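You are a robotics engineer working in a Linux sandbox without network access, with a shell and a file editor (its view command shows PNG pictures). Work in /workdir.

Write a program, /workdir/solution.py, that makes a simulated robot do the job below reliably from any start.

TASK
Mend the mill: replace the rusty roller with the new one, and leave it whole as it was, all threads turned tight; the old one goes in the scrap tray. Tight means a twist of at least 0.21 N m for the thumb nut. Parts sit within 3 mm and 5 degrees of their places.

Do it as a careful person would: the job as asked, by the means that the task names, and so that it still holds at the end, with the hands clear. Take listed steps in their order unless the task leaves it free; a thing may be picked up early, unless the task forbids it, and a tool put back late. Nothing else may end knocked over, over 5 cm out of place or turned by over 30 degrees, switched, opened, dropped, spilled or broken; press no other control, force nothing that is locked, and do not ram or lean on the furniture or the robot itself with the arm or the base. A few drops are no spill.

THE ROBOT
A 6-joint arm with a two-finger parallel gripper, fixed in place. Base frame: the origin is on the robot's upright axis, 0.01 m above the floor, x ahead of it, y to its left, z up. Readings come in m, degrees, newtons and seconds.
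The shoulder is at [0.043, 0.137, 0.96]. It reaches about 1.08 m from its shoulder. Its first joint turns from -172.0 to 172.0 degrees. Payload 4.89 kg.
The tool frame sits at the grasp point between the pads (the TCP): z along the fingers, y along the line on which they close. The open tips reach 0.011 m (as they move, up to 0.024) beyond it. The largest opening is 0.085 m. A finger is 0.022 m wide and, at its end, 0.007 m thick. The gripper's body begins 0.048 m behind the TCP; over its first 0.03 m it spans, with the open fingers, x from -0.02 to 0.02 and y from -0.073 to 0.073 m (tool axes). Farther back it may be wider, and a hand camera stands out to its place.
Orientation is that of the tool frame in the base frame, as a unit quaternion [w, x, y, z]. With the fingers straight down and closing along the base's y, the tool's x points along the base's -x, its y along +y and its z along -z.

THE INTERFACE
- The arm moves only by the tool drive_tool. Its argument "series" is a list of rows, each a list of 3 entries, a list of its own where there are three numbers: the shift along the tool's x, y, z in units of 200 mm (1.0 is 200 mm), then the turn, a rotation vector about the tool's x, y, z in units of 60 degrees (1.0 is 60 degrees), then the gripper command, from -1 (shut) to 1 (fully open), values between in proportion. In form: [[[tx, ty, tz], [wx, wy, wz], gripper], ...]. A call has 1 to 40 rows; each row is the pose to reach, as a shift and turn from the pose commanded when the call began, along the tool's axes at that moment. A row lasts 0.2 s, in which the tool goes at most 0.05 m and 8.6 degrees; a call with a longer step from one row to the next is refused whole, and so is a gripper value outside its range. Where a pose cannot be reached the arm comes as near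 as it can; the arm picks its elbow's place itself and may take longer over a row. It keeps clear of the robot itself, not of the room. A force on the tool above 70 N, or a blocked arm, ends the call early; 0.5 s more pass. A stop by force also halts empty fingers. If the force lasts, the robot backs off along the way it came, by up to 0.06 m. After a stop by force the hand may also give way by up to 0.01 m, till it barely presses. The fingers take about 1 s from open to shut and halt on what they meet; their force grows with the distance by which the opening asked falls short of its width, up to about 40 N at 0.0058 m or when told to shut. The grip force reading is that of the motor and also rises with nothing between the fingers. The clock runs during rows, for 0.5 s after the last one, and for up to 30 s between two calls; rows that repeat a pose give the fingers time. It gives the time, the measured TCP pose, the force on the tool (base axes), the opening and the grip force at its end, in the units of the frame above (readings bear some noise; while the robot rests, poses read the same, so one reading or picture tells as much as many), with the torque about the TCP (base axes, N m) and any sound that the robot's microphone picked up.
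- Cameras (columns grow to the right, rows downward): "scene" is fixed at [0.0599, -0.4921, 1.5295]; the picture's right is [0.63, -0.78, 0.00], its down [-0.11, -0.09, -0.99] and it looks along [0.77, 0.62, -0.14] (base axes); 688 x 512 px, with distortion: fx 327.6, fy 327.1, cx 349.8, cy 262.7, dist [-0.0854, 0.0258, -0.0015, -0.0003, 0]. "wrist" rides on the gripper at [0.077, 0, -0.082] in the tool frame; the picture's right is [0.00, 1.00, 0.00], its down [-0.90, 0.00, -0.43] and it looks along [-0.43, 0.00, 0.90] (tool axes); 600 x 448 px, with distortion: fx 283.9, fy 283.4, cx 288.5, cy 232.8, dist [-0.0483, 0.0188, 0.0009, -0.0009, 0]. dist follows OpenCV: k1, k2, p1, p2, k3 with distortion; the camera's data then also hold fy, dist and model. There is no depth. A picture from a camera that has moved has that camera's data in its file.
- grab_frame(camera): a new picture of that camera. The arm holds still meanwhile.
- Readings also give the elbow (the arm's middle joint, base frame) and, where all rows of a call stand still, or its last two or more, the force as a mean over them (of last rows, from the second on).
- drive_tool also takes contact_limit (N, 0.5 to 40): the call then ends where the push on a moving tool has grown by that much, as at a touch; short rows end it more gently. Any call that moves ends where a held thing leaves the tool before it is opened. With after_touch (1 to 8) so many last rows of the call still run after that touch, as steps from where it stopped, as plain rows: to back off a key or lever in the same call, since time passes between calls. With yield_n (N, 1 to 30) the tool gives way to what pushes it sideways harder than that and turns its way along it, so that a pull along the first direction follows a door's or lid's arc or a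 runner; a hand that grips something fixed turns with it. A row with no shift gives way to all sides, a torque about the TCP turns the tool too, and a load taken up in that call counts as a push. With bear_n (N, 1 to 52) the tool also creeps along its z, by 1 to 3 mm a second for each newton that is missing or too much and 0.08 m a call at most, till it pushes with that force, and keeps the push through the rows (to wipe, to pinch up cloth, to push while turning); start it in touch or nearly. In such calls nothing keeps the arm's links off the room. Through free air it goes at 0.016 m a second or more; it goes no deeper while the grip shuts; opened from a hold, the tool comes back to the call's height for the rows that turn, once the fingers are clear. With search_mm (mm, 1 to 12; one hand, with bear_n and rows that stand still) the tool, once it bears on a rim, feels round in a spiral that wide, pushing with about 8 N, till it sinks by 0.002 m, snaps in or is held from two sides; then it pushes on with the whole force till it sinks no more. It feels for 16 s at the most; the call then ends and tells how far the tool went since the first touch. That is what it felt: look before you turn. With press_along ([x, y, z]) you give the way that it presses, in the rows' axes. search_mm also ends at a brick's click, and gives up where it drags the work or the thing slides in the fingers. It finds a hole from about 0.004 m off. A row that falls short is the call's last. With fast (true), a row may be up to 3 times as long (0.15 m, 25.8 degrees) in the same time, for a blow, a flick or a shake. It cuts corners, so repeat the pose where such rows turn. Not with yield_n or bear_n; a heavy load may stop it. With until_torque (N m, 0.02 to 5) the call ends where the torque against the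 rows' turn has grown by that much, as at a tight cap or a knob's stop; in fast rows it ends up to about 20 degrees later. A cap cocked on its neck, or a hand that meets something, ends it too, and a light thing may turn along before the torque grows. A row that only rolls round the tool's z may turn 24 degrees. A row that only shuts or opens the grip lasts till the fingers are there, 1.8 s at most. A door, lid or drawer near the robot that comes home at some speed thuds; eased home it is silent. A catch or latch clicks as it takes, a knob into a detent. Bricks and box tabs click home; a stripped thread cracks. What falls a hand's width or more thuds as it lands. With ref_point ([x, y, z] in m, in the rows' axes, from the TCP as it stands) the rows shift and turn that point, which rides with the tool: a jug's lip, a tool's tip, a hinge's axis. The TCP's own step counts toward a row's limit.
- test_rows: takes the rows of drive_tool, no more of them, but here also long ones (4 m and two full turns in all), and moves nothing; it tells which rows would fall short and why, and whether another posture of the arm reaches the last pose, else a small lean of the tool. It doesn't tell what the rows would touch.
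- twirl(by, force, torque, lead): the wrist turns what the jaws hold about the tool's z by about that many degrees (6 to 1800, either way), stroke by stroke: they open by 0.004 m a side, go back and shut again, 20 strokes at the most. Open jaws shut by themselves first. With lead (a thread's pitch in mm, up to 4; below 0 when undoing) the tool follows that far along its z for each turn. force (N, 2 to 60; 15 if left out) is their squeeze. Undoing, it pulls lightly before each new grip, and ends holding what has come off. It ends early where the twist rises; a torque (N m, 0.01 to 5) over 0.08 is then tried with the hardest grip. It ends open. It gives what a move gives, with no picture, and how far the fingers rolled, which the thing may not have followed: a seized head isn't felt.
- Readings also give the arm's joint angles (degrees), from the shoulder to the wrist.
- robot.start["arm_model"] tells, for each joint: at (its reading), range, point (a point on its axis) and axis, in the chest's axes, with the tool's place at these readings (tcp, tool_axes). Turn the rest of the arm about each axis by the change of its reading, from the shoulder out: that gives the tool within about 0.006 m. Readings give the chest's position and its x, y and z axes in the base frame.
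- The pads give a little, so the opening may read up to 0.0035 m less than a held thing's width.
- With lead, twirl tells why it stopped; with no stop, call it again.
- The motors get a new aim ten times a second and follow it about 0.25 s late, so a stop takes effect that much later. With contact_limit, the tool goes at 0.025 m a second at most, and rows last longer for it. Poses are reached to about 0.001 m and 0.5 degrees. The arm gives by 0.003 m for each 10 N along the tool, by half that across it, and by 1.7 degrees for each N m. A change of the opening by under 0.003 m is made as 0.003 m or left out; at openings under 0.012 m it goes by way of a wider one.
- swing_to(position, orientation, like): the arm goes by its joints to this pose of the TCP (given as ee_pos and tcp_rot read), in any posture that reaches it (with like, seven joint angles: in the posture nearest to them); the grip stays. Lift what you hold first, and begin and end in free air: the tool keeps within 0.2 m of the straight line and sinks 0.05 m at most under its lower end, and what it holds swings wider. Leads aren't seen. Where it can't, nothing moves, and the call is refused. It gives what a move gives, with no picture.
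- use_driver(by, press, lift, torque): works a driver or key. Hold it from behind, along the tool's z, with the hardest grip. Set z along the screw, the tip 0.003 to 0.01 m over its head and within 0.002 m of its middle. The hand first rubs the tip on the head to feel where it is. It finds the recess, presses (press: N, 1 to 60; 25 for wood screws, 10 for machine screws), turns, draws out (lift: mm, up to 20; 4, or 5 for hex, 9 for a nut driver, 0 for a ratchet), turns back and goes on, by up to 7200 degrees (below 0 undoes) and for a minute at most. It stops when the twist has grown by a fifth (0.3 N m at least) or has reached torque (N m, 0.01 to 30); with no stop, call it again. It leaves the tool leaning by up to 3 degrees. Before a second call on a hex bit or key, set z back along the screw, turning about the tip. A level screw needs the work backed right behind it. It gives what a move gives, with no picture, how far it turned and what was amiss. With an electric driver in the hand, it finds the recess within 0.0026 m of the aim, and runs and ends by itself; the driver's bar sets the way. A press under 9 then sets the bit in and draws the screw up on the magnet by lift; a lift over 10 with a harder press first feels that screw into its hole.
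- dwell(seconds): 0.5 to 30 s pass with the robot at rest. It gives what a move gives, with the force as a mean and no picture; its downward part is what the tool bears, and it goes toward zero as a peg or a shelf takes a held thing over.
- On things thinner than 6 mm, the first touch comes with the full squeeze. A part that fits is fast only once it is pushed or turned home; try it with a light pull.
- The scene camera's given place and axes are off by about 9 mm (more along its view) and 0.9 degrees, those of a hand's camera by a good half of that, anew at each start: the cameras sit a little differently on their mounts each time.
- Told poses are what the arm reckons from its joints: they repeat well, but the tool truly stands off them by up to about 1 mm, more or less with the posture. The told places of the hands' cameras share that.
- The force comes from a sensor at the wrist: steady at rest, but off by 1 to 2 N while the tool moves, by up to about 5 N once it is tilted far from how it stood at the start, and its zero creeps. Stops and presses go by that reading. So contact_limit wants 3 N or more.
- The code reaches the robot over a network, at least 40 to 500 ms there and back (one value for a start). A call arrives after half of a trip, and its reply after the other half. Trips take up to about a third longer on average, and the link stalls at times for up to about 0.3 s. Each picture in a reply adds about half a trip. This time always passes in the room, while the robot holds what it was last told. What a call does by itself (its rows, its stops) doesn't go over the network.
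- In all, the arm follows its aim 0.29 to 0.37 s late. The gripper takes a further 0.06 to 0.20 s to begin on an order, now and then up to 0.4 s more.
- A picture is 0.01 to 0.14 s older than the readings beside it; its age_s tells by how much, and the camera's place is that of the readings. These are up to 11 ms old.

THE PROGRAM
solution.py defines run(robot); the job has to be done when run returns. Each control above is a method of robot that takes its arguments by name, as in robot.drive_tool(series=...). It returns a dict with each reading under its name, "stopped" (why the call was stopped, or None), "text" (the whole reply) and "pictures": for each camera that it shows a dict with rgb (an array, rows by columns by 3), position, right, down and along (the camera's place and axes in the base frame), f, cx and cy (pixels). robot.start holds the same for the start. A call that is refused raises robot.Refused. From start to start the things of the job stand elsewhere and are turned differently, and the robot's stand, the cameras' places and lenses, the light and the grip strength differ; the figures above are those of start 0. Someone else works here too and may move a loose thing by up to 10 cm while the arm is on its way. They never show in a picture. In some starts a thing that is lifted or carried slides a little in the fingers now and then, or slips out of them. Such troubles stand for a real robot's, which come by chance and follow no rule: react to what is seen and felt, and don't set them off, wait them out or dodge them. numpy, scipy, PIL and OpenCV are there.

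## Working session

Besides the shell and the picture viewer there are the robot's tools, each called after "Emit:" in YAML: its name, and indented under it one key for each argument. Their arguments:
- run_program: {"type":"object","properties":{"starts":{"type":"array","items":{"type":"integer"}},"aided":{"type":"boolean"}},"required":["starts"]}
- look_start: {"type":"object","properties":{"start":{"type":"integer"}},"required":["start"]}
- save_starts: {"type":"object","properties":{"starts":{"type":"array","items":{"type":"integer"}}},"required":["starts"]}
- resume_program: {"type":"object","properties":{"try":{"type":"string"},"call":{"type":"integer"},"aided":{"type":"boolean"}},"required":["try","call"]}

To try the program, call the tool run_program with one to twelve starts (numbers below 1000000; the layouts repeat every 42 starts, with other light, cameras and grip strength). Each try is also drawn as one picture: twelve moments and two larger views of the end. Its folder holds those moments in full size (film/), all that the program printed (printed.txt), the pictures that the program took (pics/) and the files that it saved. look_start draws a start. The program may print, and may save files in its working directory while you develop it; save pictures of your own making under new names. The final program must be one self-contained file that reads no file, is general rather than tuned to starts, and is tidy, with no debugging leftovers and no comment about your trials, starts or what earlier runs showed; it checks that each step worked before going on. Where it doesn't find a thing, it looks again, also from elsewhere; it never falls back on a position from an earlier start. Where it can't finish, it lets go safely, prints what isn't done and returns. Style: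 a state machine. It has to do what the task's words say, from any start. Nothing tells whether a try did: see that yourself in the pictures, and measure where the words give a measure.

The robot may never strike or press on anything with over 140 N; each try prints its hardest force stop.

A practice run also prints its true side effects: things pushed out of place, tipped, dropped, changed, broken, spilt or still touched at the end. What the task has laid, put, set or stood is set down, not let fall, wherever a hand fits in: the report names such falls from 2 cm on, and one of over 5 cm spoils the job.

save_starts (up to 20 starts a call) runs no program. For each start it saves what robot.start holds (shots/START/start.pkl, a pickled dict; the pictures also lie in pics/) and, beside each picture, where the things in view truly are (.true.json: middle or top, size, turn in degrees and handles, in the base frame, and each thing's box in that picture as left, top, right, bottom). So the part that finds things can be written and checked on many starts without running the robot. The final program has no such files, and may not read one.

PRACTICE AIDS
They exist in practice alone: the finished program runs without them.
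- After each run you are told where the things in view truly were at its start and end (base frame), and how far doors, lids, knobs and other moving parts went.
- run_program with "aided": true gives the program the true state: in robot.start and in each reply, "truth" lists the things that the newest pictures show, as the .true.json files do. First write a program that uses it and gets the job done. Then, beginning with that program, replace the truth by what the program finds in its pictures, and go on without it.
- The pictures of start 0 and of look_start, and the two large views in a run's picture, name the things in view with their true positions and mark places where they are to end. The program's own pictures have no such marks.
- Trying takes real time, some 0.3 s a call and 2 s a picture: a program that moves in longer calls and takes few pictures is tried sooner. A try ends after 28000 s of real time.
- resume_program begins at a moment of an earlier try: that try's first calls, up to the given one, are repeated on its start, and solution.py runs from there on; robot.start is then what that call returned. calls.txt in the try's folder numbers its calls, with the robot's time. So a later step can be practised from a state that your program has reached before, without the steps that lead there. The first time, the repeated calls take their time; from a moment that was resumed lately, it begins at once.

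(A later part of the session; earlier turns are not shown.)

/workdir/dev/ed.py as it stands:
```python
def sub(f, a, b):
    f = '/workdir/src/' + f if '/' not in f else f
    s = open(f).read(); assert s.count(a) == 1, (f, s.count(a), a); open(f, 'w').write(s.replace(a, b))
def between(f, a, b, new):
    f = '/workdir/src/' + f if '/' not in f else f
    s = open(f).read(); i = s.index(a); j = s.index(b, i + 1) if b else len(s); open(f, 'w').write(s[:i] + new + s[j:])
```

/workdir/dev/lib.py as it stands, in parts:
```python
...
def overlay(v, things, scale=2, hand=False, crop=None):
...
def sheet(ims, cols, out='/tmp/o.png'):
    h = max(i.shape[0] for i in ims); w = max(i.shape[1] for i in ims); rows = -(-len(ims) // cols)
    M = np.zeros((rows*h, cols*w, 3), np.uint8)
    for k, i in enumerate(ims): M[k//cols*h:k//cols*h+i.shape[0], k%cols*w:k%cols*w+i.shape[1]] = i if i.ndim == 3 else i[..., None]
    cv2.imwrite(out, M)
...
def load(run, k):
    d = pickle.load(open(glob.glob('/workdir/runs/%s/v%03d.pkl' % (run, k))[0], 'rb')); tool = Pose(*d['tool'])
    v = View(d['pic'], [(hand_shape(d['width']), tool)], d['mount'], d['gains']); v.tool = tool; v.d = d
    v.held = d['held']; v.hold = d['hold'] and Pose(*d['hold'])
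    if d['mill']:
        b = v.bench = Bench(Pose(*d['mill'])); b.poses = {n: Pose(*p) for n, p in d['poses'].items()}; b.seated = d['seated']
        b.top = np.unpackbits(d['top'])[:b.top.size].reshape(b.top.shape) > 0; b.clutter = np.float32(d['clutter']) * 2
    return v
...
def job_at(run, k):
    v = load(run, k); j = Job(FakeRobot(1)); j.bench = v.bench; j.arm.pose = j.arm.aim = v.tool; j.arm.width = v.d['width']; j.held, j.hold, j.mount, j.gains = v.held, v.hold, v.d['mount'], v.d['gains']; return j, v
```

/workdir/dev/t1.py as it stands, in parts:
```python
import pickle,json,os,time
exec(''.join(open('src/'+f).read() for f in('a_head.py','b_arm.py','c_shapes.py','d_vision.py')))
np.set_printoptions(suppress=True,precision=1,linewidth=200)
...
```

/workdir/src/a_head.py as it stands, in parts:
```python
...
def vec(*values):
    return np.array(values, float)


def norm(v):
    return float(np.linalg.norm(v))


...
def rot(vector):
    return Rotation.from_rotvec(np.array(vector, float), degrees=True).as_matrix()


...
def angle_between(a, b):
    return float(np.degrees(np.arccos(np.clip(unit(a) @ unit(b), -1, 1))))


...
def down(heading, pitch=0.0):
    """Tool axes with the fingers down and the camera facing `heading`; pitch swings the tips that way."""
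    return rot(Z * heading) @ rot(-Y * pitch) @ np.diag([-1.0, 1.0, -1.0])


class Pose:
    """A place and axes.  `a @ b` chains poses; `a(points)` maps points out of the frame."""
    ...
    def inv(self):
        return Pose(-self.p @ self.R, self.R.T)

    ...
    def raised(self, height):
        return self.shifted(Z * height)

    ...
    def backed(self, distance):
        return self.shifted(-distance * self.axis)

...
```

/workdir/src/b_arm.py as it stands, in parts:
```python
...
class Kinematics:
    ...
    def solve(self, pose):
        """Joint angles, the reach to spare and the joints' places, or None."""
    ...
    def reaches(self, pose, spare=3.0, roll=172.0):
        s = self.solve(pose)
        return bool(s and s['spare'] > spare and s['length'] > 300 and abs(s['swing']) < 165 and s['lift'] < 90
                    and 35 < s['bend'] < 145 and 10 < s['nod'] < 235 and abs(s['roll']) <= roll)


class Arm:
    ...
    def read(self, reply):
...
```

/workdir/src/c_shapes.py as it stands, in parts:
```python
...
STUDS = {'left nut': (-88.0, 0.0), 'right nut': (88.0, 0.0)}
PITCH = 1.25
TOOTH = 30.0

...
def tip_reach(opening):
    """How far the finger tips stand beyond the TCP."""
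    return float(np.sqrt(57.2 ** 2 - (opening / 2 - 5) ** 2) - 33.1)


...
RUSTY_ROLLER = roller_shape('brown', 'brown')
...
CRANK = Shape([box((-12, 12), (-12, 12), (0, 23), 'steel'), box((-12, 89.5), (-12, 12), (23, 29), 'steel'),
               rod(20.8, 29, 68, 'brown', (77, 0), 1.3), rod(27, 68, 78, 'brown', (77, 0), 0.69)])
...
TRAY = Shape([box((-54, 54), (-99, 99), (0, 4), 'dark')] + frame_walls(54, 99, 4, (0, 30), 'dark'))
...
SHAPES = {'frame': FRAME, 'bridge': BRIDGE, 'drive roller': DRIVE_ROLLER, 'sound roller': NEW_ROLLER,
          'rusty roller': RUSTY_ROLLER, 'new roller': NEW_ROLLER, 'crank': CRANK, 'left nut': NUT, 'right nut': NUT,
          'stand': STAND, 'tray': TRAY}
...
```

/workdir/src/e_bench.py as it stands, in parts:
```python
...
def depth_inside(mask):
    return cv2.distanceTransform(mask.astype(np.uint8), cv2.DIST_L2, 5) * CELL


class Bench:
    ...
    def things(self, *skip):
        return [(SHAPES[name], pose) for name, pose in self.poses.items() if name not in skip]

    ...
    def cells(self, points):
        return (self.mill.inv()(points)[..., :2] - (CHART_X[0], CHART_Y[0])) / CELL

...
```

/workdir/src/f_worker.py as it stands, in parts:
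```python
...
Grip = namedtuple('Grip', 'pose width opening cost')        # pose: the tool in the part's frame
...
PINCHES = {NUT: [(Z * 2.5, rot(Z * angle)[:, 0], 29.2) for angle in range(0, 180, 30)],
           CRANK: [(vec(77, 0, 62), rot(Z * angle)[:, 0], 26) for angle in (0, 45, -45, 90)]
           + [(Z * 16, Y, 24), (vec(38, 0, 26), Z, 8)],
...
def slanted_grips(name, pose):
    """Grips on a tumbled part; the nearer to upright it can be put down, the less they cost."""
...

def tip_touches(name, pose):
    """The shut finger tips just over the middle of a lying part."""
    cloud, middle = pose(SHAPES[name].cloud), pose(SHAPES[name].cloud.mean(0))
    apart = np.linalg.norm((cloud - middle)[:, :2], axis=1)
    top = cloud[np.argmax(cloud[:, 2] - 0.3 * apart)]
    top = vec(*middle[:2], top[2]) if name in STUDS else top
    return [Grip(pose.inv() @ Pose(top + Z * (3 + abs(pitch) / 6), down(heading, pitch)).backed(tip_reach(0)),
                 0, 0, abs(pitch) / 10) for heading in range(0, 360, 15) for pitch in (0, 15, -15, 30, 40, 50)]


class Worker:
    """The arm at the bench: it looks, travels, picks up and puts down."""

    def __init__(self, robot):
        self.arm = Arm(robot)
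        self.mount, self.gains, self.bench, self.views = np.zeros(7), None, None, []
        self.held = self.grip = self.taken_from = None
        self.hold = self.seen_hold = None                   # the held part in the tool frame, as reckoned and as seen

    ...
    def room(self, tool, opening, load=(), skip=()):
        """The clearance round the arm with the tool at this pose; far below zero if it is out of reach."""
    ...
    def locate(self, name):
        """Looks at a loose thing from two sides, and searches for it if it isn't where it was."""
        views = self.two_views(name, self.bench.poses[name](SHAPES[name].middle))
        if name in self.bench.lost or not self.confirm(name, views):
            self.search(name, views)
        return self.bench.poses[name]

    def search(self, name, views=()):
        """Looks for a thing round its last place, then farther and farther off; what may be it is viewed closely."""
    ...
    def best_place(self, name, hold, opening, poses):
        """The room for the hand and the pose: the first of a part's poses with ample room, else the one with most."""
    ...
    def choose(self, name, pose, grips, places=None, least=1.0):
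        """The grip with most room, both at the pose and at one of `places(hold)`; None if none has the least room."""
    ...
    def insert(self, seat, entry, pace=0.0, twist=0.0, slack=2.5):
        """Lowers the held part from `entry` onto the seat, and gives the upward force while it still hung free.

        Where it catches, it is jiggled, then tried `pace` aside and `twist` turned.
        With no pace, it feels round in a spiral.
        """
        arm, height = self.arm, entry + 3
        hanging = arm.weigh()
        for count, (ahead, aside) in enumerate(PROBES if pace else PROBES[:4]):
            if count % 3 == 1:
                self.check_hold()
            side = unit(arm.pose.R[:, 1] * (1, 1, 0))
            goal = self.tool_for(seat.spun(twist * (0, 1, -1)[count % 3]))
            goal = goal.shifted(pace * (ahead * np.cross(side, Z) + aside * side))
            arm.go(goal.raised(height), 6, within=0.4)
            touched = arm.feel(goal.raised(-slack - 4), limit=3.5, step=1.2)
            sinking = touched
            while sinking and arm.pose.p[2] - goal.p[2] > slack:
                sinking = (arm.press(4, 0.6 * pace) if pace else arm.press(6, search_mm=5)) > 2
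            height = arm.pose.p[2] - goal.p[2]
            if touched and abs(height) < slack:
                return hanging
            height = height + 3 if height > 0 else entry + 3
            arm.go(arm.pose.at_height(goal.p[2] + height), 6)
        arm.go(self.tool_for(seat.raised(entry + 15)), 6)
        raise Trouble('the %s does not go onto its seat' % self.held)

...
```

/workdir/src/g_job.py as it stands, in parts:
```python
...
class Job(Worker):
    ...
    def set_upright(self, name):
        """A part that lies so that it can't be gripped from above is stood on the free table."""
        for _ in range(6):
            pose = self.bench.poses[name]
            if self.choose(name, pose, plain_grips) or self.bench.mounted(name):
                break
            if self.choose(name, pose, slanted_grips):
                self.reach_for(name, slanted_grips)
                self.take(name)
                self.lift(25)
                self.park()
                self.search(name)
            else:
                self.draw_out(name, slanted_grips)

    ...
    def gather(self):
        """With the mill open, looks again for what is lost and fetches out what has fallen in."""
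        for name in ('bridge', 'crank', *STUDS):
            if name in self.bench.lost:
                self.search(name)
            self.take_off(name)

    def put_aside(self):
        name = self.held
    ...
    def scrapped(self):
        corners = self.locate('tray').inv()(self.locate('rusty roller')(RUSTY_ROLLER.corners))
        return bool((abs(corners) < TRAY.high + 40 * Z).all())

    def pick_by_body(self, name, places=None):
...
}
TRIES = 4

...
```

View /tmp/o.png

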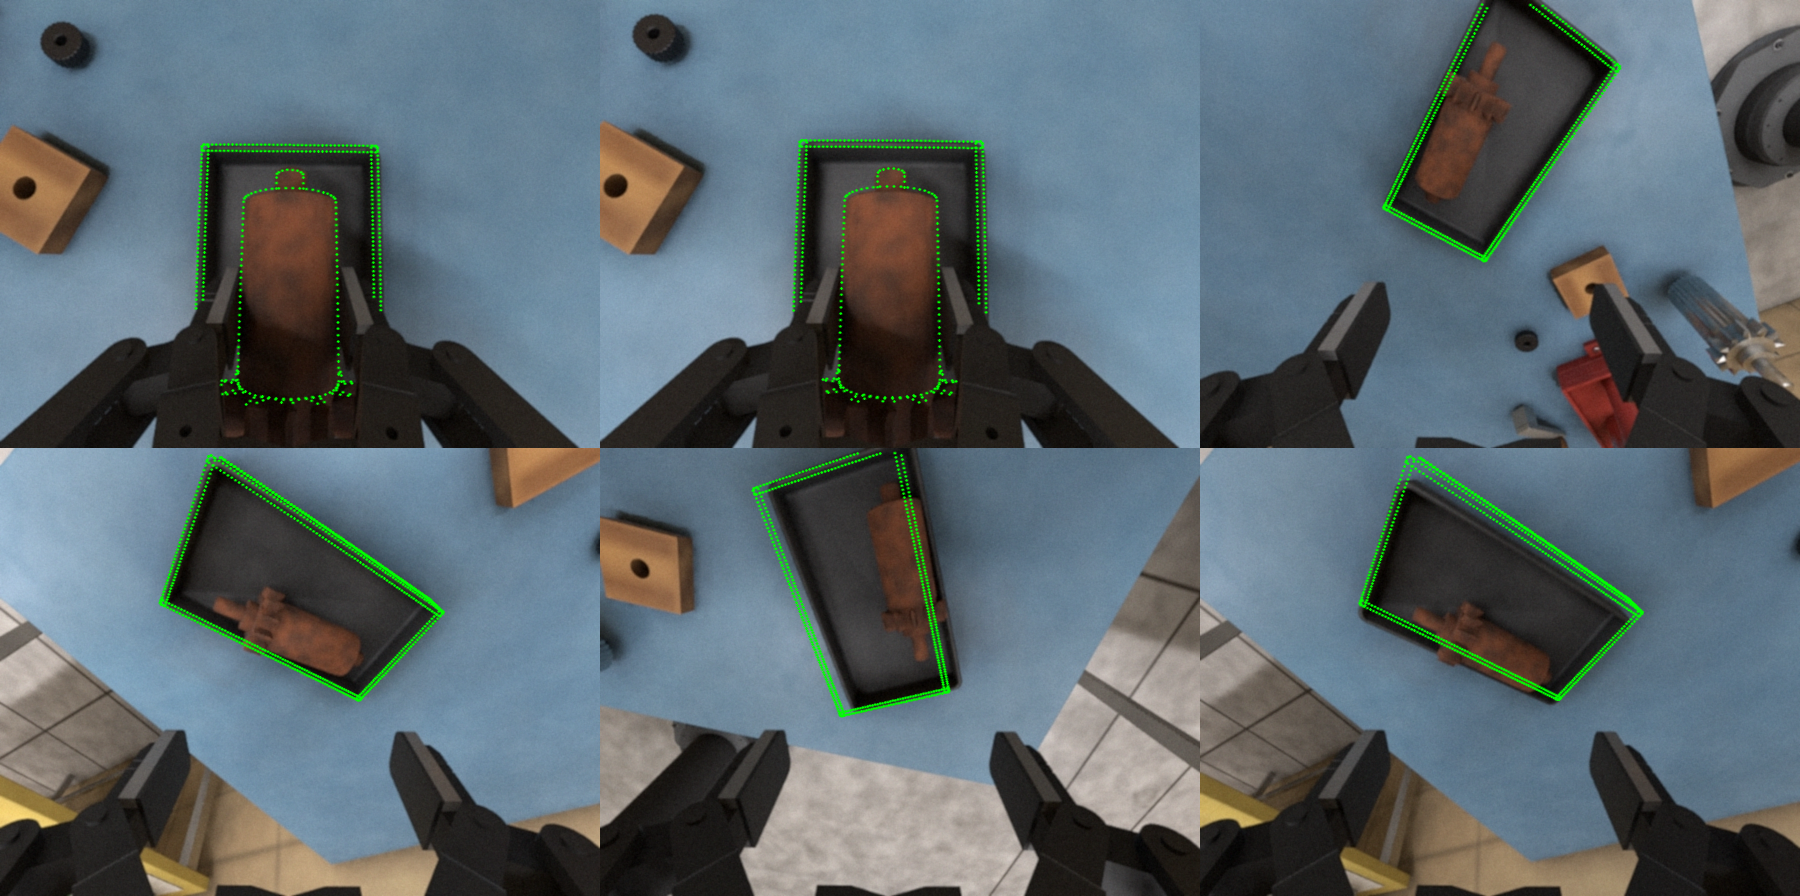

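```bash
cd /workdir && W=150 ./lg '038_start224' | awk '/== put on the crank/{f=1} f' | head -90
```

```text
567 p93 == put on the crank
567 p93 choose crank [47. 142.5 -131.5] y-164.8 t15.8 . -> grip(h180 l-0 o45) 
574 p95 merit crank 2 [46.2 143. -133.3] y-164.1 t15.0 0.91
574 p95 choose crank [46.2 143. -133.3] y-164.1 t15.0 . None -> grip(h180 l-0 o45) 
579 p96 all_as_known . [660.7 662.5 778.] -> True 
581 p97 merit crank 1 [46.7 142.7 -132.1] y-164.5 t15.0 1.01
581 p97 unmoved crank . -> True 
591 p98 sight crank False shift [0. 0.2 -0.3] turn [0.1 0.8 -0.2] merit 0.77 w24.1
592 p98 route crank [46 143 -114] [46 143 -114] [46 143 49] [0 112 48] [0 112 48] [0 112 48]
593 p98 ** ['stopped in row 13: the held thing left the tool; the commanded pose is now the measured on']
593 p98 !! Slipped('it slipped out of the fingers')
593 p98 > recover .
600 p100 merit crank 2 [46.2 141.9 -132.5] y-165.3 t14.6 0.00
606 p102 find crank [2] -> ([-418. 440.1 -128.] y-143.4 t75.0 0.84) (6s cpu)
606 p102 find crank [2] [20] -> ([-81.2 -86.8 2.7] y67.9 t29.3 0.80) (38s cpu)
606 p102 ! recover Trouble('there is no place to look from')
606 p102 > recover .
606 p102 == put on the crank
606 p102 choose crank [46.5 143.2 -132.2] y-164.0 t14.6 . -> grip(h180 l-0 o45) 
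618 p106 find crank [4] -> ([73.3 278.1 -122.7] y174.4 t90.5 0.71) (13s cpu)
618 p106 find crank [4] [20] -> ([73.3 278.1 -122.7] y174.4 t90.4 0.71) (54s cpu)
625 p108 find crank [6] [1] -> ([73.3 278. -122.6] y174.5 t90.6 0.64) (7s cpu)
625 p108 choose crank [73.3 278. -122.6] y174.5 t90.6 . None -> None 
625 p108 !! Trouble('the hand has no room at the crank')
625 p108 > recover .
625 p108 == put on the crank
625 p108 choose crank [73.3 278. -122.6] y174.5 t90.6 . -> None 
625 p108 choose crank [73.3 278. -122.6] y174.5 t90.6 . -> grip(h-90 l-80 o42) 
630 p110 merit crank 2 [73.3 277.9 -122.5] y174.6 t89.7 0.62
630 p110 choose crank [73.3 277.9 -122.5] y174.6 t89.7 . None -> None 
630 p110 !! Trouble('the hand has no room at the crank')
630 p110 > recover .
632 p110 end cpu 196 mem 257
```

```bash
cd /workdir && cat > /tmp/a.py <<'E'
exec(open('dev/lib.py').read())
ims=[]
for k in (101,102,107,108,109,110):
    v=load('038_start224',k)
    th=[(CRANK,v.bench.poses['crank'])] if k>106 else [(CRANK, v.bench.mill@Pose([-418,440,-128],rot(Z*-143)@rot(X*75)))]
    ims.append(overlay(v,th,1))
sheet(ims,3)
E
python3 /tmp/a.py
```

```text
(no output)
```

View /tmp/o.png

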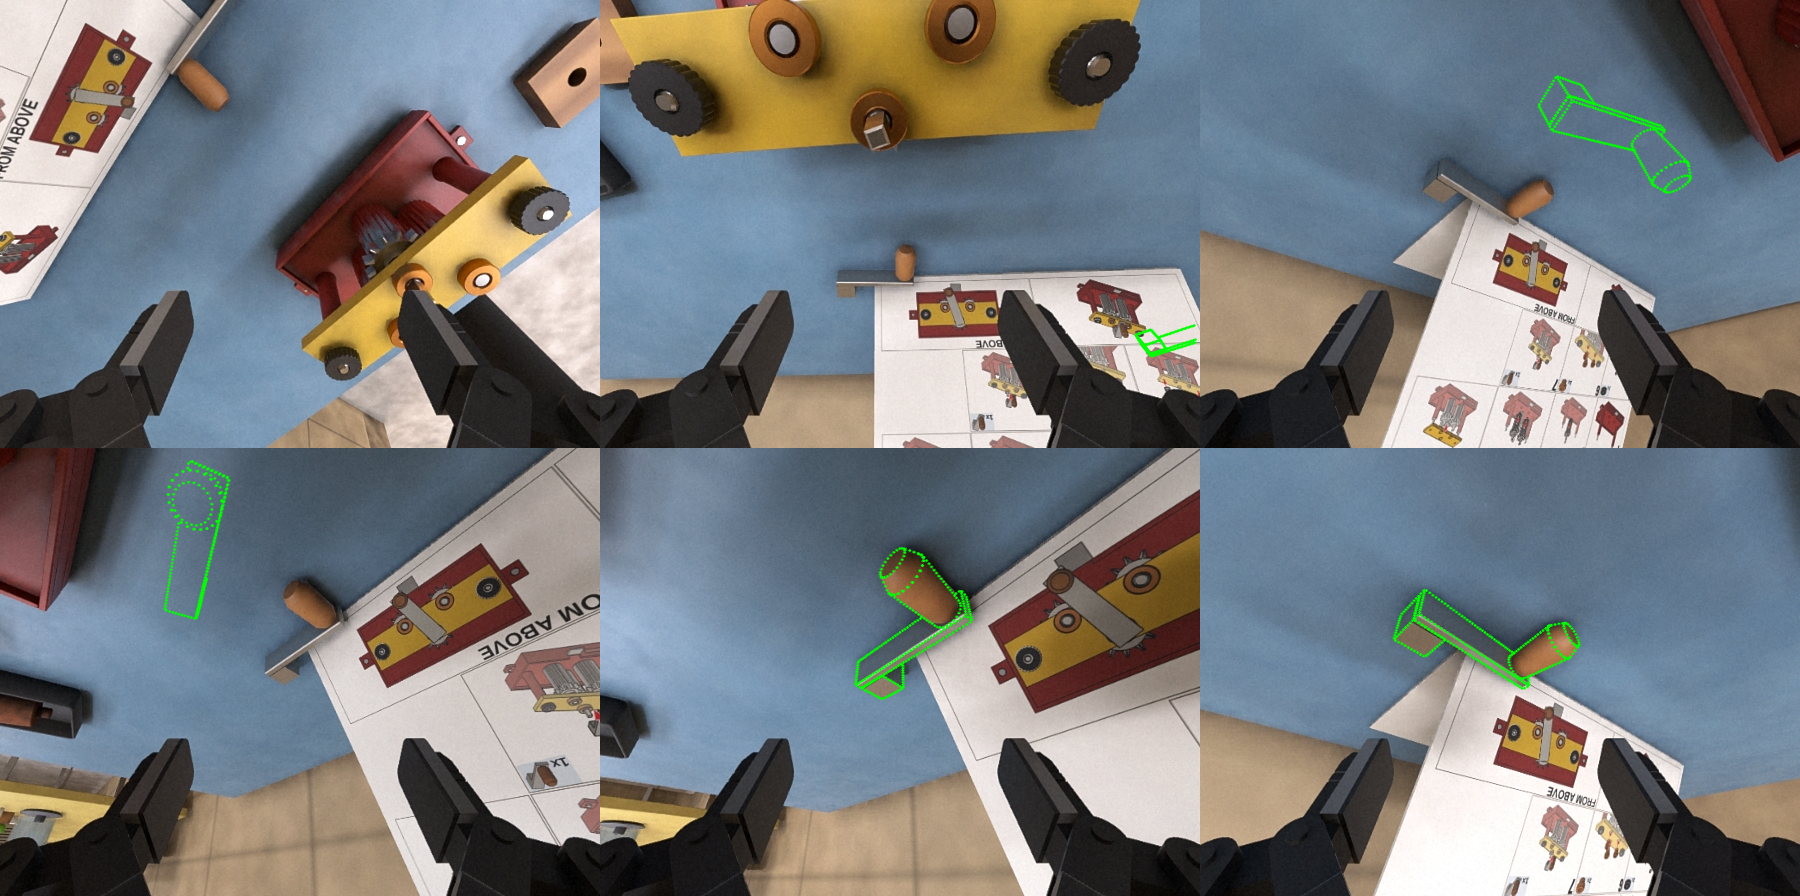

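```bash
cd /workdir && cat > /tmp/a.py <<'E'
exec(open('dev/lib.py').read())
j,v=job_at('038_start224',110); b=j.bench; b.inland=depth_inside(b.top); b.lost=set()
pose=b.poses['crank']; print(pose.p, j.arm.kin.origin)
def why(tool, opening):
    if not j.arm.kin.reaches(tool): return 'reach'
    return '%.0f'%j.room(tool,opening,skip=('crank',))
from collections import Counter
for gs in (slanted_grips, tip_touches):
    out=[]
    for g in gs('crank',pose):
        t=pose@g.pose
        r=j.best_place('crank',g.pose.inv(),g.opening,[pose])[0]
        out.append((r,g.cost,angle_between(t.axis,-Z),[why(x,g.opening) for x in (t,t.backed(45),t.raised(35))]))
    out.sort(key=lambda o:-o[0])
    print(gs.__name__,len(out),Counter('reach' if 'reach' in o[3] else 'room' for o in out))
    for o in out[:6]: print(o)
im=np.dstack([b.top*120, np.minimum(b.clutter,255), b.top*0]).astype(np.uint8)
for s,p in b.things():
    for x,y in b.cells(p(s.corners)): cv2.circle(im,(int(x),int(y)),0,(0,0,255))
cv2.imwrite('/tmp/o.png',cv2.resize(im[::-1],None,fx=3,fy=3,interpolation=cv2.INTER_NEAREST))
E
python3 /tmp/a.py
```

```text
[772.18 748.9  762.27] [ 60.    0.1 960.2]
slanted_grips 205 Counter({'reach': 189, 'room': 16})
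(12.0, 47.3547717738513, 10.643153215538984, ['20', '29', '30'])
(np.float64(-5.037567138671875), 47.68771602561022, 20.631480768306673, ['-5', '19', '30'])
(np.float64(-7.4374542236328125), 45.68771602561022, 20.631480768306673, ['-7', '18', '28'])
(np.float64(-10.189300537109375), 43.68771602561022, 20.631480768306673, ['-10', '16', '25'])
(np.float64(-10.668731689453125), 47.68771602561022, 20.631480768306673, ['-11', '7', '17'])
(np.float64(-12.012786865234375), 45.68771602561022, 20.631480768306673, ['-12', '8', '18'])
tip_touches 144 Counter({'reach': 123, 'room': 21})
(-0.9467611487665408, 4.0, 40.000000000000014, ['-1', '30', 'reach'])
(-5.99659152198501, 3.0, 29.999999999999993, ['-6', '29', '25'])
(-7.49659152198501, 3.0, 29.999999999999993, ['-7', '30', '28'])
(np.float64(-7.771572113037109), 3.0, 29.999999999999993, ['-8', '25', '21'])
(np.float64(-12.619110107421875), 5.0, 50.000000000000014, ['-13', '11', '3'])
(np.float64(-16.520523071289062), 3.0, 29.999999999999993, ['-17', '23', '18'])
```

View /tmp/o.png

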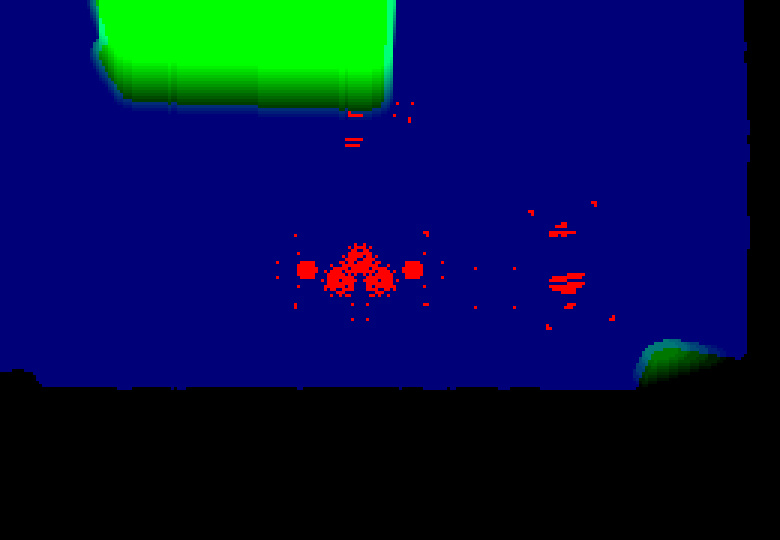

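```bash
cd /workdir && sed -n 1,52p src/b_arm.py; cat >> /tmp/a.py <<'E'
print()
rows=[]
for g in slanted_grips('crank',pose):
    t=pose@g.pose; m=b.mill.inv()@t
    s=j.arm.kin.solve(t)
    rows.append((tuple(np.round(m.axis,1)), tuple(np.round(m.R[:,0],1)), g.width, bool(s), [why(x,g.opening) for x in (t,t.backed(45),t.raised(35))], s and {k:round(float(x)) for k,x in s.items() if k!='chain'}))
seen=set()
for r in rows:
    if r[0][1]>0.1 and r[:3] not in seen: seen.add(r[:3]); print(*[str(x).replace('np.float64','') for x in r])
E
python3 /tmp/a.py | tail -n +16
```

```text
# ---------------------------------------------------------------- the arm

class Kinematics:
    """Closed-form joint angles for the posture that the arm starts in."""

    def __init__(self, start):
        model = start['arm_model']
        point, axis = np.array(model['point']) * 1000, np.array(model['axis'])
        self.origin = np.array(start['chest position']) * 1000 + point[0]
        across = axis[1]

        def span(a, b):
            return norm(np.cross(b - a, across))

        self.upper, self.fore = span(point[1], point[3]), span(point[3], point[4])
        self.side = float((point[5] - point[0]) @ across)
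        self.knuckle = abs(float((point[6] - point[5]) @ axis[5]))
        self.hand = abs(float((np.array(model['tcp']) * 1000 - point[5]) @ axis[6]))

    def solve(self, pose):
        """Joint angles, the reach to spare and the joints' places, or None."""
        wrist = pose.p - self.hand * pose.axis - self.origin
        radius = norm(wrist[:2])
        if radius < self.side + 60:
            return None
        swing = bearing(wrist) - np.degrees(np.arcsin(self.side / radius))
        out, across = rot(Z * swing).T[:2]
        knuckle = unit(np.cross(pose.axis, across))
        end = wrist - self.knuckle * knuckle - self.side * across
        length = norm(end)
        reach = min(length, self.upper + self.fore)
        lift = np.arctan2(end[2], end @ out) + np.arccos(
            np.clip((self.upper ** 2 + reach ** 2 - self.fore ** 2) / (2 * self.upper * reach), -1, 1))
        elbow = self.upper * (np.cos(lift) * out + np.sin(lift) * Z)
        fore = end - elbow
        nod = 90 + np.degrees(np.arctan2(knuckle[2], knuckle @ out) - np.arctan2(fore[2], fore @ out))
        return dict(swing=wrap(swing), lift=np.degrees(lift), nod=nod, bend=angle_between(across, pose.axis),
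                    roll=np.degrees(np.arctan2(pose.R[:, 1] @ knuckle, -pose.R[:, 0] @ knuckle)),
                    spare=self.upper + self.fore - length, length=length,
                    chain=self.origin + np.array([elbow, end, end + self.side * across, wrist]))

    def reaches(self, pose, spare=3.0, roll=172.0):
        s = self.solve(pose)
        return bool(s and s['spare'] > spare and s['length'] > 300 and abs(s['swing']) < 165 and s['lift'] < 90
                    and 35 < s['bend'] < 145 and 10 < s['nod'] < 235 and abs(s['roll']) <= roll)


class Arm:
    """Moves of the tool in the base frame; every reply is checked."""


((0.1), (0.6), (-0.8)) ((-0.1), (-0.8), (-0.7)) 26 True ['-64', '-29', '-33'] {'swing': 42, 'lift': 21, 'nod': 164, 'bend': 87, 'roll': -3, 'spare': 92, 'length': 725}
((0.0), (0.5), (-0.9)) ((-0.1), (-0.9), (-0.5)) 26 True ['-31', '-6', '-10'] {'swing': 42, 'lift': 21, 'nod': 147, 'bend': 87, 'roll': -3, 'spare': 67, 'length': 750}
((0.0), (0.4), (-0.9)) ((-0.1), (-0.9), (-0.4)) 26 True ['-14', '14', '21'] {'swing': 43, 'lift': 17, 'nod': 128, 'bend': 88, 'roll': -3, 'spare': 36, 'length': 781}
((0.0), (0.2), (-1.0)) ((-0.1), (-1.0), (-0.2)) 26 True ['reach', 'reach', 'reach'] {'swing': 43, 'lift': 3, 'nod': 98, 'bend': 89, 'roll': -3, 'spare': -3, 'length': 820}
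((0.1), (0.9), (-0.5)) ((0.1), (0.5), (0.9)) 26 True ['reach', 'reach', 'reach'] {'swing': 42, 'lift': 16, 'nod': 195, 'bend': 86, 'roll': 179, 'spare': 110, 'length': 707}
((0.1), (0.8), (-0.6)) ((0.1), (0.6), (0.8)) 26 True ['reach', 'reach', 'reach'] {'swing': 42, 'lift': 20, 'nod': 180, 'bend': 86, 'roll': 178, 'spare': 107, 'length': 710}
((0.1), (0.6), (-0.8)) ((0.1), (0.8), (0.7)) 26 True ['reach', 'reach', 'reach'] {'swing': 42, 'lift': 21, 'nod': 164, 'bend': 87, 'roll': 177, 'spare': 92, 'length': 725}
((0.0), (0.5), (-0.9)) ((0.1), (0.9), (0.5)) 26 True ['reach', 'reach', 'reach'] {'swing': 42, 'lift': 21, 'nod': 147, 'bend': 87, 'roll': 177, 'spare': 67, 'length': 750}
((0.0), (0.4), (-0.9)) ((0.1), (0.9), (0.4)) 26 True ['reach', 'reach', 'reach'] {'swing': 43, 'lift': 17, 'nod': 128, 'bend': 88, 'roll': 177, 'spare': 36, 'length': 781}
((0.0), (0.2), (-1.0)) ((0.1), (1.0), (0.2)) 26 True ['reach', 'reach', 'reach'] {'swing': 43, 'lift': 3, 'nod': 98, 'bend': 89, 'roll': 177, 'spare': -3, 'length': 820}
```

```bash
cd /workdir && python3 -c "
import pickle; s=pickle.load(open('shots/1/start.pkl','rb')); print(s['arm_model']['range'])"; W=150 ./lg '038_start215' | awk '/== put on the crank/{f=1} f' | head -70
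```

```text
[[-170.0, 170.0], [-95.0, 112.0], [0.0, 0.0], [2.0, 164.0], [-66.0, 273.0], [-170.0, 170.0], [-175.0, 175.0]]
595 p95 == put on the crank
595 p95 choose crank [24.8 142.8 -133.4] y-164.4 t15.1 . -> grip(h180 l-0 o45) 
602 p97 merit crank 2 [25.1 142.8 -133.] y-164.4 t15.3 0.96
602 p97 choose crank [25.1 142.8 -133.] y-164.4 t15.3 . None -> grip(h180 l-0 o45) 
607 p98 all_as_known . [258.6 875.5 766.6] -> True 
609 p99 merit crank 1 [25.1 142. -132.1] y-164.9 t15.3 0.87
609 p99 unmoved crank . -> True 
622 p100 sight crank False shift [0. 0. -0.] turn [0.1 0.4 -0.2] merit 0.57 w23.9
623 p100 route crank [25 143 -113] [25 143 -113] [25 143 49] [0 112 48] [0 112 48] [0 112 48]
625 p100 route crank [0 112 48] [0 112 48] [0 112 56] [0 17 56] [0 17 56] [0 17 56]
628 p101 sight crank True shift [2.6 -0.3 2.8] turn [-0.3 2.7 0.1] merit 0.57 w23.9
633 p101 > insert [0. 17. 16.9] y-75.0 t0.0 22
640 p101 touch [-0.6 18.2 63.9] y-74.6 t3.2 short 23.1 F [0.6 -1. 0.]
641 p101 ** ['the tool went since the first touch: [0.0007, -0.0032, -0.021]', 'stopped in row 16: it sank and bears again, or is held from two sides;
643 p102 sight crank True shift [0. 0. 0.] turn [0. 0. 0.] merit 0.62 w23.9
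649 p102 touch [-1.5 18.4 63.7] y-70.8 t2.9 short 22.9 F [0.6 -0.8 -0.3]
650 p102 ** ['the tool went since the first touch: [0.002, -0.0032, -0.0121]', 'stopped in row 16: it sank and bears again, or is held from two sides;
651 p102 ** ['the tool went since the first touch: [-0.0001, 0.0004, -0.0088]', 'stopped in row 14: it sank and bears again, or is held from two sides
658 p102 touch [-1.3 18.7 63.7] y-78.8 t2.7 short 22.9 F [0.5 -0.7 0.]
659 p102 ** ['the tool went since the first touch: [0.0012, -0.003, -0.021]', 'stopped in row 16: it sank and bears again, or is held from two sides; 
666 p102 touch [-0.5 18.3 63.7] y-74.3 t2.9 short 22.9 F [0.7 -0.8 -0.2]
667 p102 ** ['the tool went since the first touch: [0.0011, -0.0022, -0.0209]', 'stopped in row 16: it sank and bears again, or is held from two sides
669 p102 ! insert Trouble('the crank does not go onto its seat')
669 p102 !! Trouble('the crank does not go onto its seat')
669 p102 > recover .
670 p103 sight crank True shift [0. 0. 0.] turn [0. 0. 0.] merit 0.65 w23.9
670 p103 route crank [0 17 54] [0 17 54] [0 17 54] [27 143 55] [27 143 -57] [27 143 -57]
673 p104 all_as_known . [219.7 867.8 767.8] -> True 
675 p105 sight crank True shift [0. 0. 0.] turn [0. 0. 0.] merit 0.64 w23.9
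682 p105 touch [20.7 141.4 -102.8] y-164.5 t18.2 short 7.5 F [1. -1.5 0.5]
685 p105 == put on the crank
685 p105 choose crank [27. 142.9 -132.] y-164.9 t15.5 . -> grip(h180 l-0 o45) 
692 p107 merit crank 2 [29.2 143.7 -132.6] y-164.7 t15.6 0.93
692 p107 choose crank [29.2 143.7 -132.6] y-164.7 t15.6 . None -> grip(h180 l-0 o45) 
697 p108 all_as_known . [262.6 875.9 767.] -> True 
699 p109 merit crank 1 [28.8 144.3 -132.] y-164.5 t15.6 0.86
699 p109 unmoved crank . -> True 
712 p110 sight crank False shift [-0.3 0.2 0.] turn [0. 0.4 -0.] merit 0.63 w23.9
713 p110 route crank [29 144 -113] [29 144 -113] [29 144 49] [0 112 48] [0 112 48] [0 112 48]
715 p110 route crank [0 112 48] [0 112 48] [0 112 56] [0 17 56] [0 17 56] [0 17 56]
718 p111 sight crank True shift [-0. 0.4 -1.3] turn [-0.1 -0.4 -0.2] merit 0.58 w23.9
720 p111 > insert [0. 17. 16.9] y-75.0 t0.0 22
727 p111 touch [0.2 17.7 42.8] y-75.7 t0.3 short 6.2 F [0.5 -0.8 0.3]
727 p111 insert -> -0.90 
737 p113 merit crank 2 [-0.1 17.8 16.9] y-75.1 t3.0 0.97
737 p113 sits crank -> True 
737 p113 == check the tray
744 p115 merit tray 2 [381.5 55.1 -135.3] y13.5 t0.0 0.84
750 p117 merit rusty roller 2 [364.6 120.6 -111.7] y-162.9 t85.3 1.14
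750 p117 scrapped -> True 
750 p117 == withdraw
753 p117 end cpu 69 mem 291
```

```bash
cd /workdir && cp -r src /tmp/src_038 && cat dev/ed.py && cat > /tmp/e.py <<'E'
exec(open('dev/ed.py').read())
sub('g_job.py', """        corners = self.locate('tray').inv()(self.locate('rusty roller')(RUSTY_ROLLER.corners))
        return bool((abs(corners) < TRAY.high + 40 * Z).all())
""", """        \"\"\"Looks whether both ends of the rusty roller are within the tray.\"\"\"
        ends = self.locate('tray').inv()(self.locate('rusty roller')([Z * 0, Z * RUSTY_ROLLER.high]))
        return bool((abs(ends) < TRAY.high + (2, 2, 25)).all())
""")
sub('g_job.py', "TRIES = 4", "TRIES = 8")
sub('g_job.py', """        for _ in range(6):
            pose = self.bench.poses[name]
""", """        if name in self.bench.lost:
            self.search(name)
        for _ in range(6):
            pose = self.bench.poses[name]
""")
sub('g_job.py', """            if self.choose(name, pose, slanted_grips):
                self.reach_for""", """            if self.choose(name, pose, slanted_grips, least=2):
                self.reach_for""")
sub('f_worker.py', "if touched and abs(height) < slack:", "if touched and -slack - 3 < height < slack:")
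sub('f_worker.py', "CRANK: [(vec(77, 0, 62), rot(Z * angle)[:, 0], 26) for angle in (0, 45, -45, 90)]", "CRANK: [(KNOB, rot(Z * angle)[:, 0], 26) for angle in (0, 12, -12, 24, -24, 45, -45, 90)]")
sub('c_shapes.py', "PITCH = 1.25\n", "KNOB = vec(77, 0, 62)               # in the crank's frame\nPITCH = 1.25\n")
between('f_worker.py', 'def tip_touches(name, pose):', 'class Worker:', '''def tip_touches(name, pose):
    """The shut finger tips just over the middle of a lying part, or else over the crank's knob."""
    cloud, grips = pose(SHAPES[name].cloud), []
    for spot, cost in [(cloud.mean(0), 0)] + [(pose(KNOB), 8)] * (name == 'crank'):
        top = cloud[np.argmax(cloud[:, 2] - 0.3 * np.linalg.norm((cloud - spot)[:, :2], axis=1))]
        top = vec(*spot[:2], top[2]) if name in STUDS else top
        grips += [Grip(pose.inv() @ Pose(top + Z * (3 + abs(pitch) / 6), down(heading, pitch)).backed(tip_reach(0)),
                       0, 0, cost + abs(pitch) / 10)
                  for heading in range(0, 360, 15) for pitch in (0, 15, -15, 30, 40, 50)]
    return grips


''')
E
python3 /tmp/e.py; grep -n "class Worker" src/f_worker.py; python3 /tmp/a.py | head -15
```

```text
def sub(f, a, b):
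    f = '/workdir/src/' + f if '/' not in f else f
    s = open(f).read(); assert s.count(a) == 1, (f, s.count(a), a); open(f, 'w').write(s.replace(a, b))
def between(f, a, b, new):
    f = '/workdir/src/' + f if '/' not in f else f
    s = open(f).read(); i = s.index(a); j = s.index(b, i + 1) if b else len(s); open(f, 'w').write(s[:i] + new + s[j:])
107:class Worker:
[772.18 748.9  762.27] [ 60.    0.1 960.2]
slanted_grips 414 Counter({'reach': 362, 'room': 52})
(12.0, 47.3547717738513, 10.643153215538984, ['20', '29', '30'])
(12.0, 45.550469076497166, 16.514072294915056, ['14', '27', '30'])
(12.0, 47.550469076497166, 16.514072294915056, ['16', '26', '30'])
(np.float64(-3.0385093688964844), 45.780034209131614, 23.401026273948467, ['-3', '24', '22'])
(np.float64(-3.1614990234375), 47.780034209131614, 23.401026273948467, ['-3', '25', '24'])
(np.float64(-3.1915245056152344), 43.780034209131614, 23.401026273948467, ['-3', '23', '19'])
tip_touches 288 Counter({'reach': 228, 'room': 60})
(12.0, 9.5, 14.999999999999996, ['30', '30', '30'])
(12.0, 9.5, 14.999999999999996, ['30', '30', '30'])
(12.0, 9.5, 14.999999999999996, ['27', '24', '30'])
(12.0, 9.5, 14.999999999999996, ['28', '24', '30'])
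(12.0, 9.5, 14.999999999999996, ['30', '27', '30'])
(12.0, 9.5, 14.999999999999996, ['30', '30', '30'])
```

```bash
cd /workdir && sed -n 1,22p src/a_head.py && grep -n -A12 "^class Trouble" src/a_head.py
```

```text
"""Mend the cane mill: swap the rusty roller for the new one.

Lengths are in mm, angles in degrees, forces in N.  The mill frame has its origin in the middle
of the seated bridge plate, x along the plate towards the rusty roller's end, and z up.
"""
from collections import namedtuple
from itertools import islice, product

import cv2
import numpy as np
from scipy.optimize import differential_evolution, minimize
from scipy.spatial.transform import Rotation

X, Y, Z = np.eye(3)


class Trouble(Exception):
    """A step did not work."""


class Slipped(Trouble):
    """The part has left the fingers."""
17:class Trouble(Exception):
18-    """A step did not work."""
19-
20-
21-class Slipped(Trouble):
22-    """The part has left the fingers."""
23-
24-
25-class Bumped(Trouble):
26-    """The hand has met something in what seemed free air."""
27-
28-
29-def vec(*values):
```

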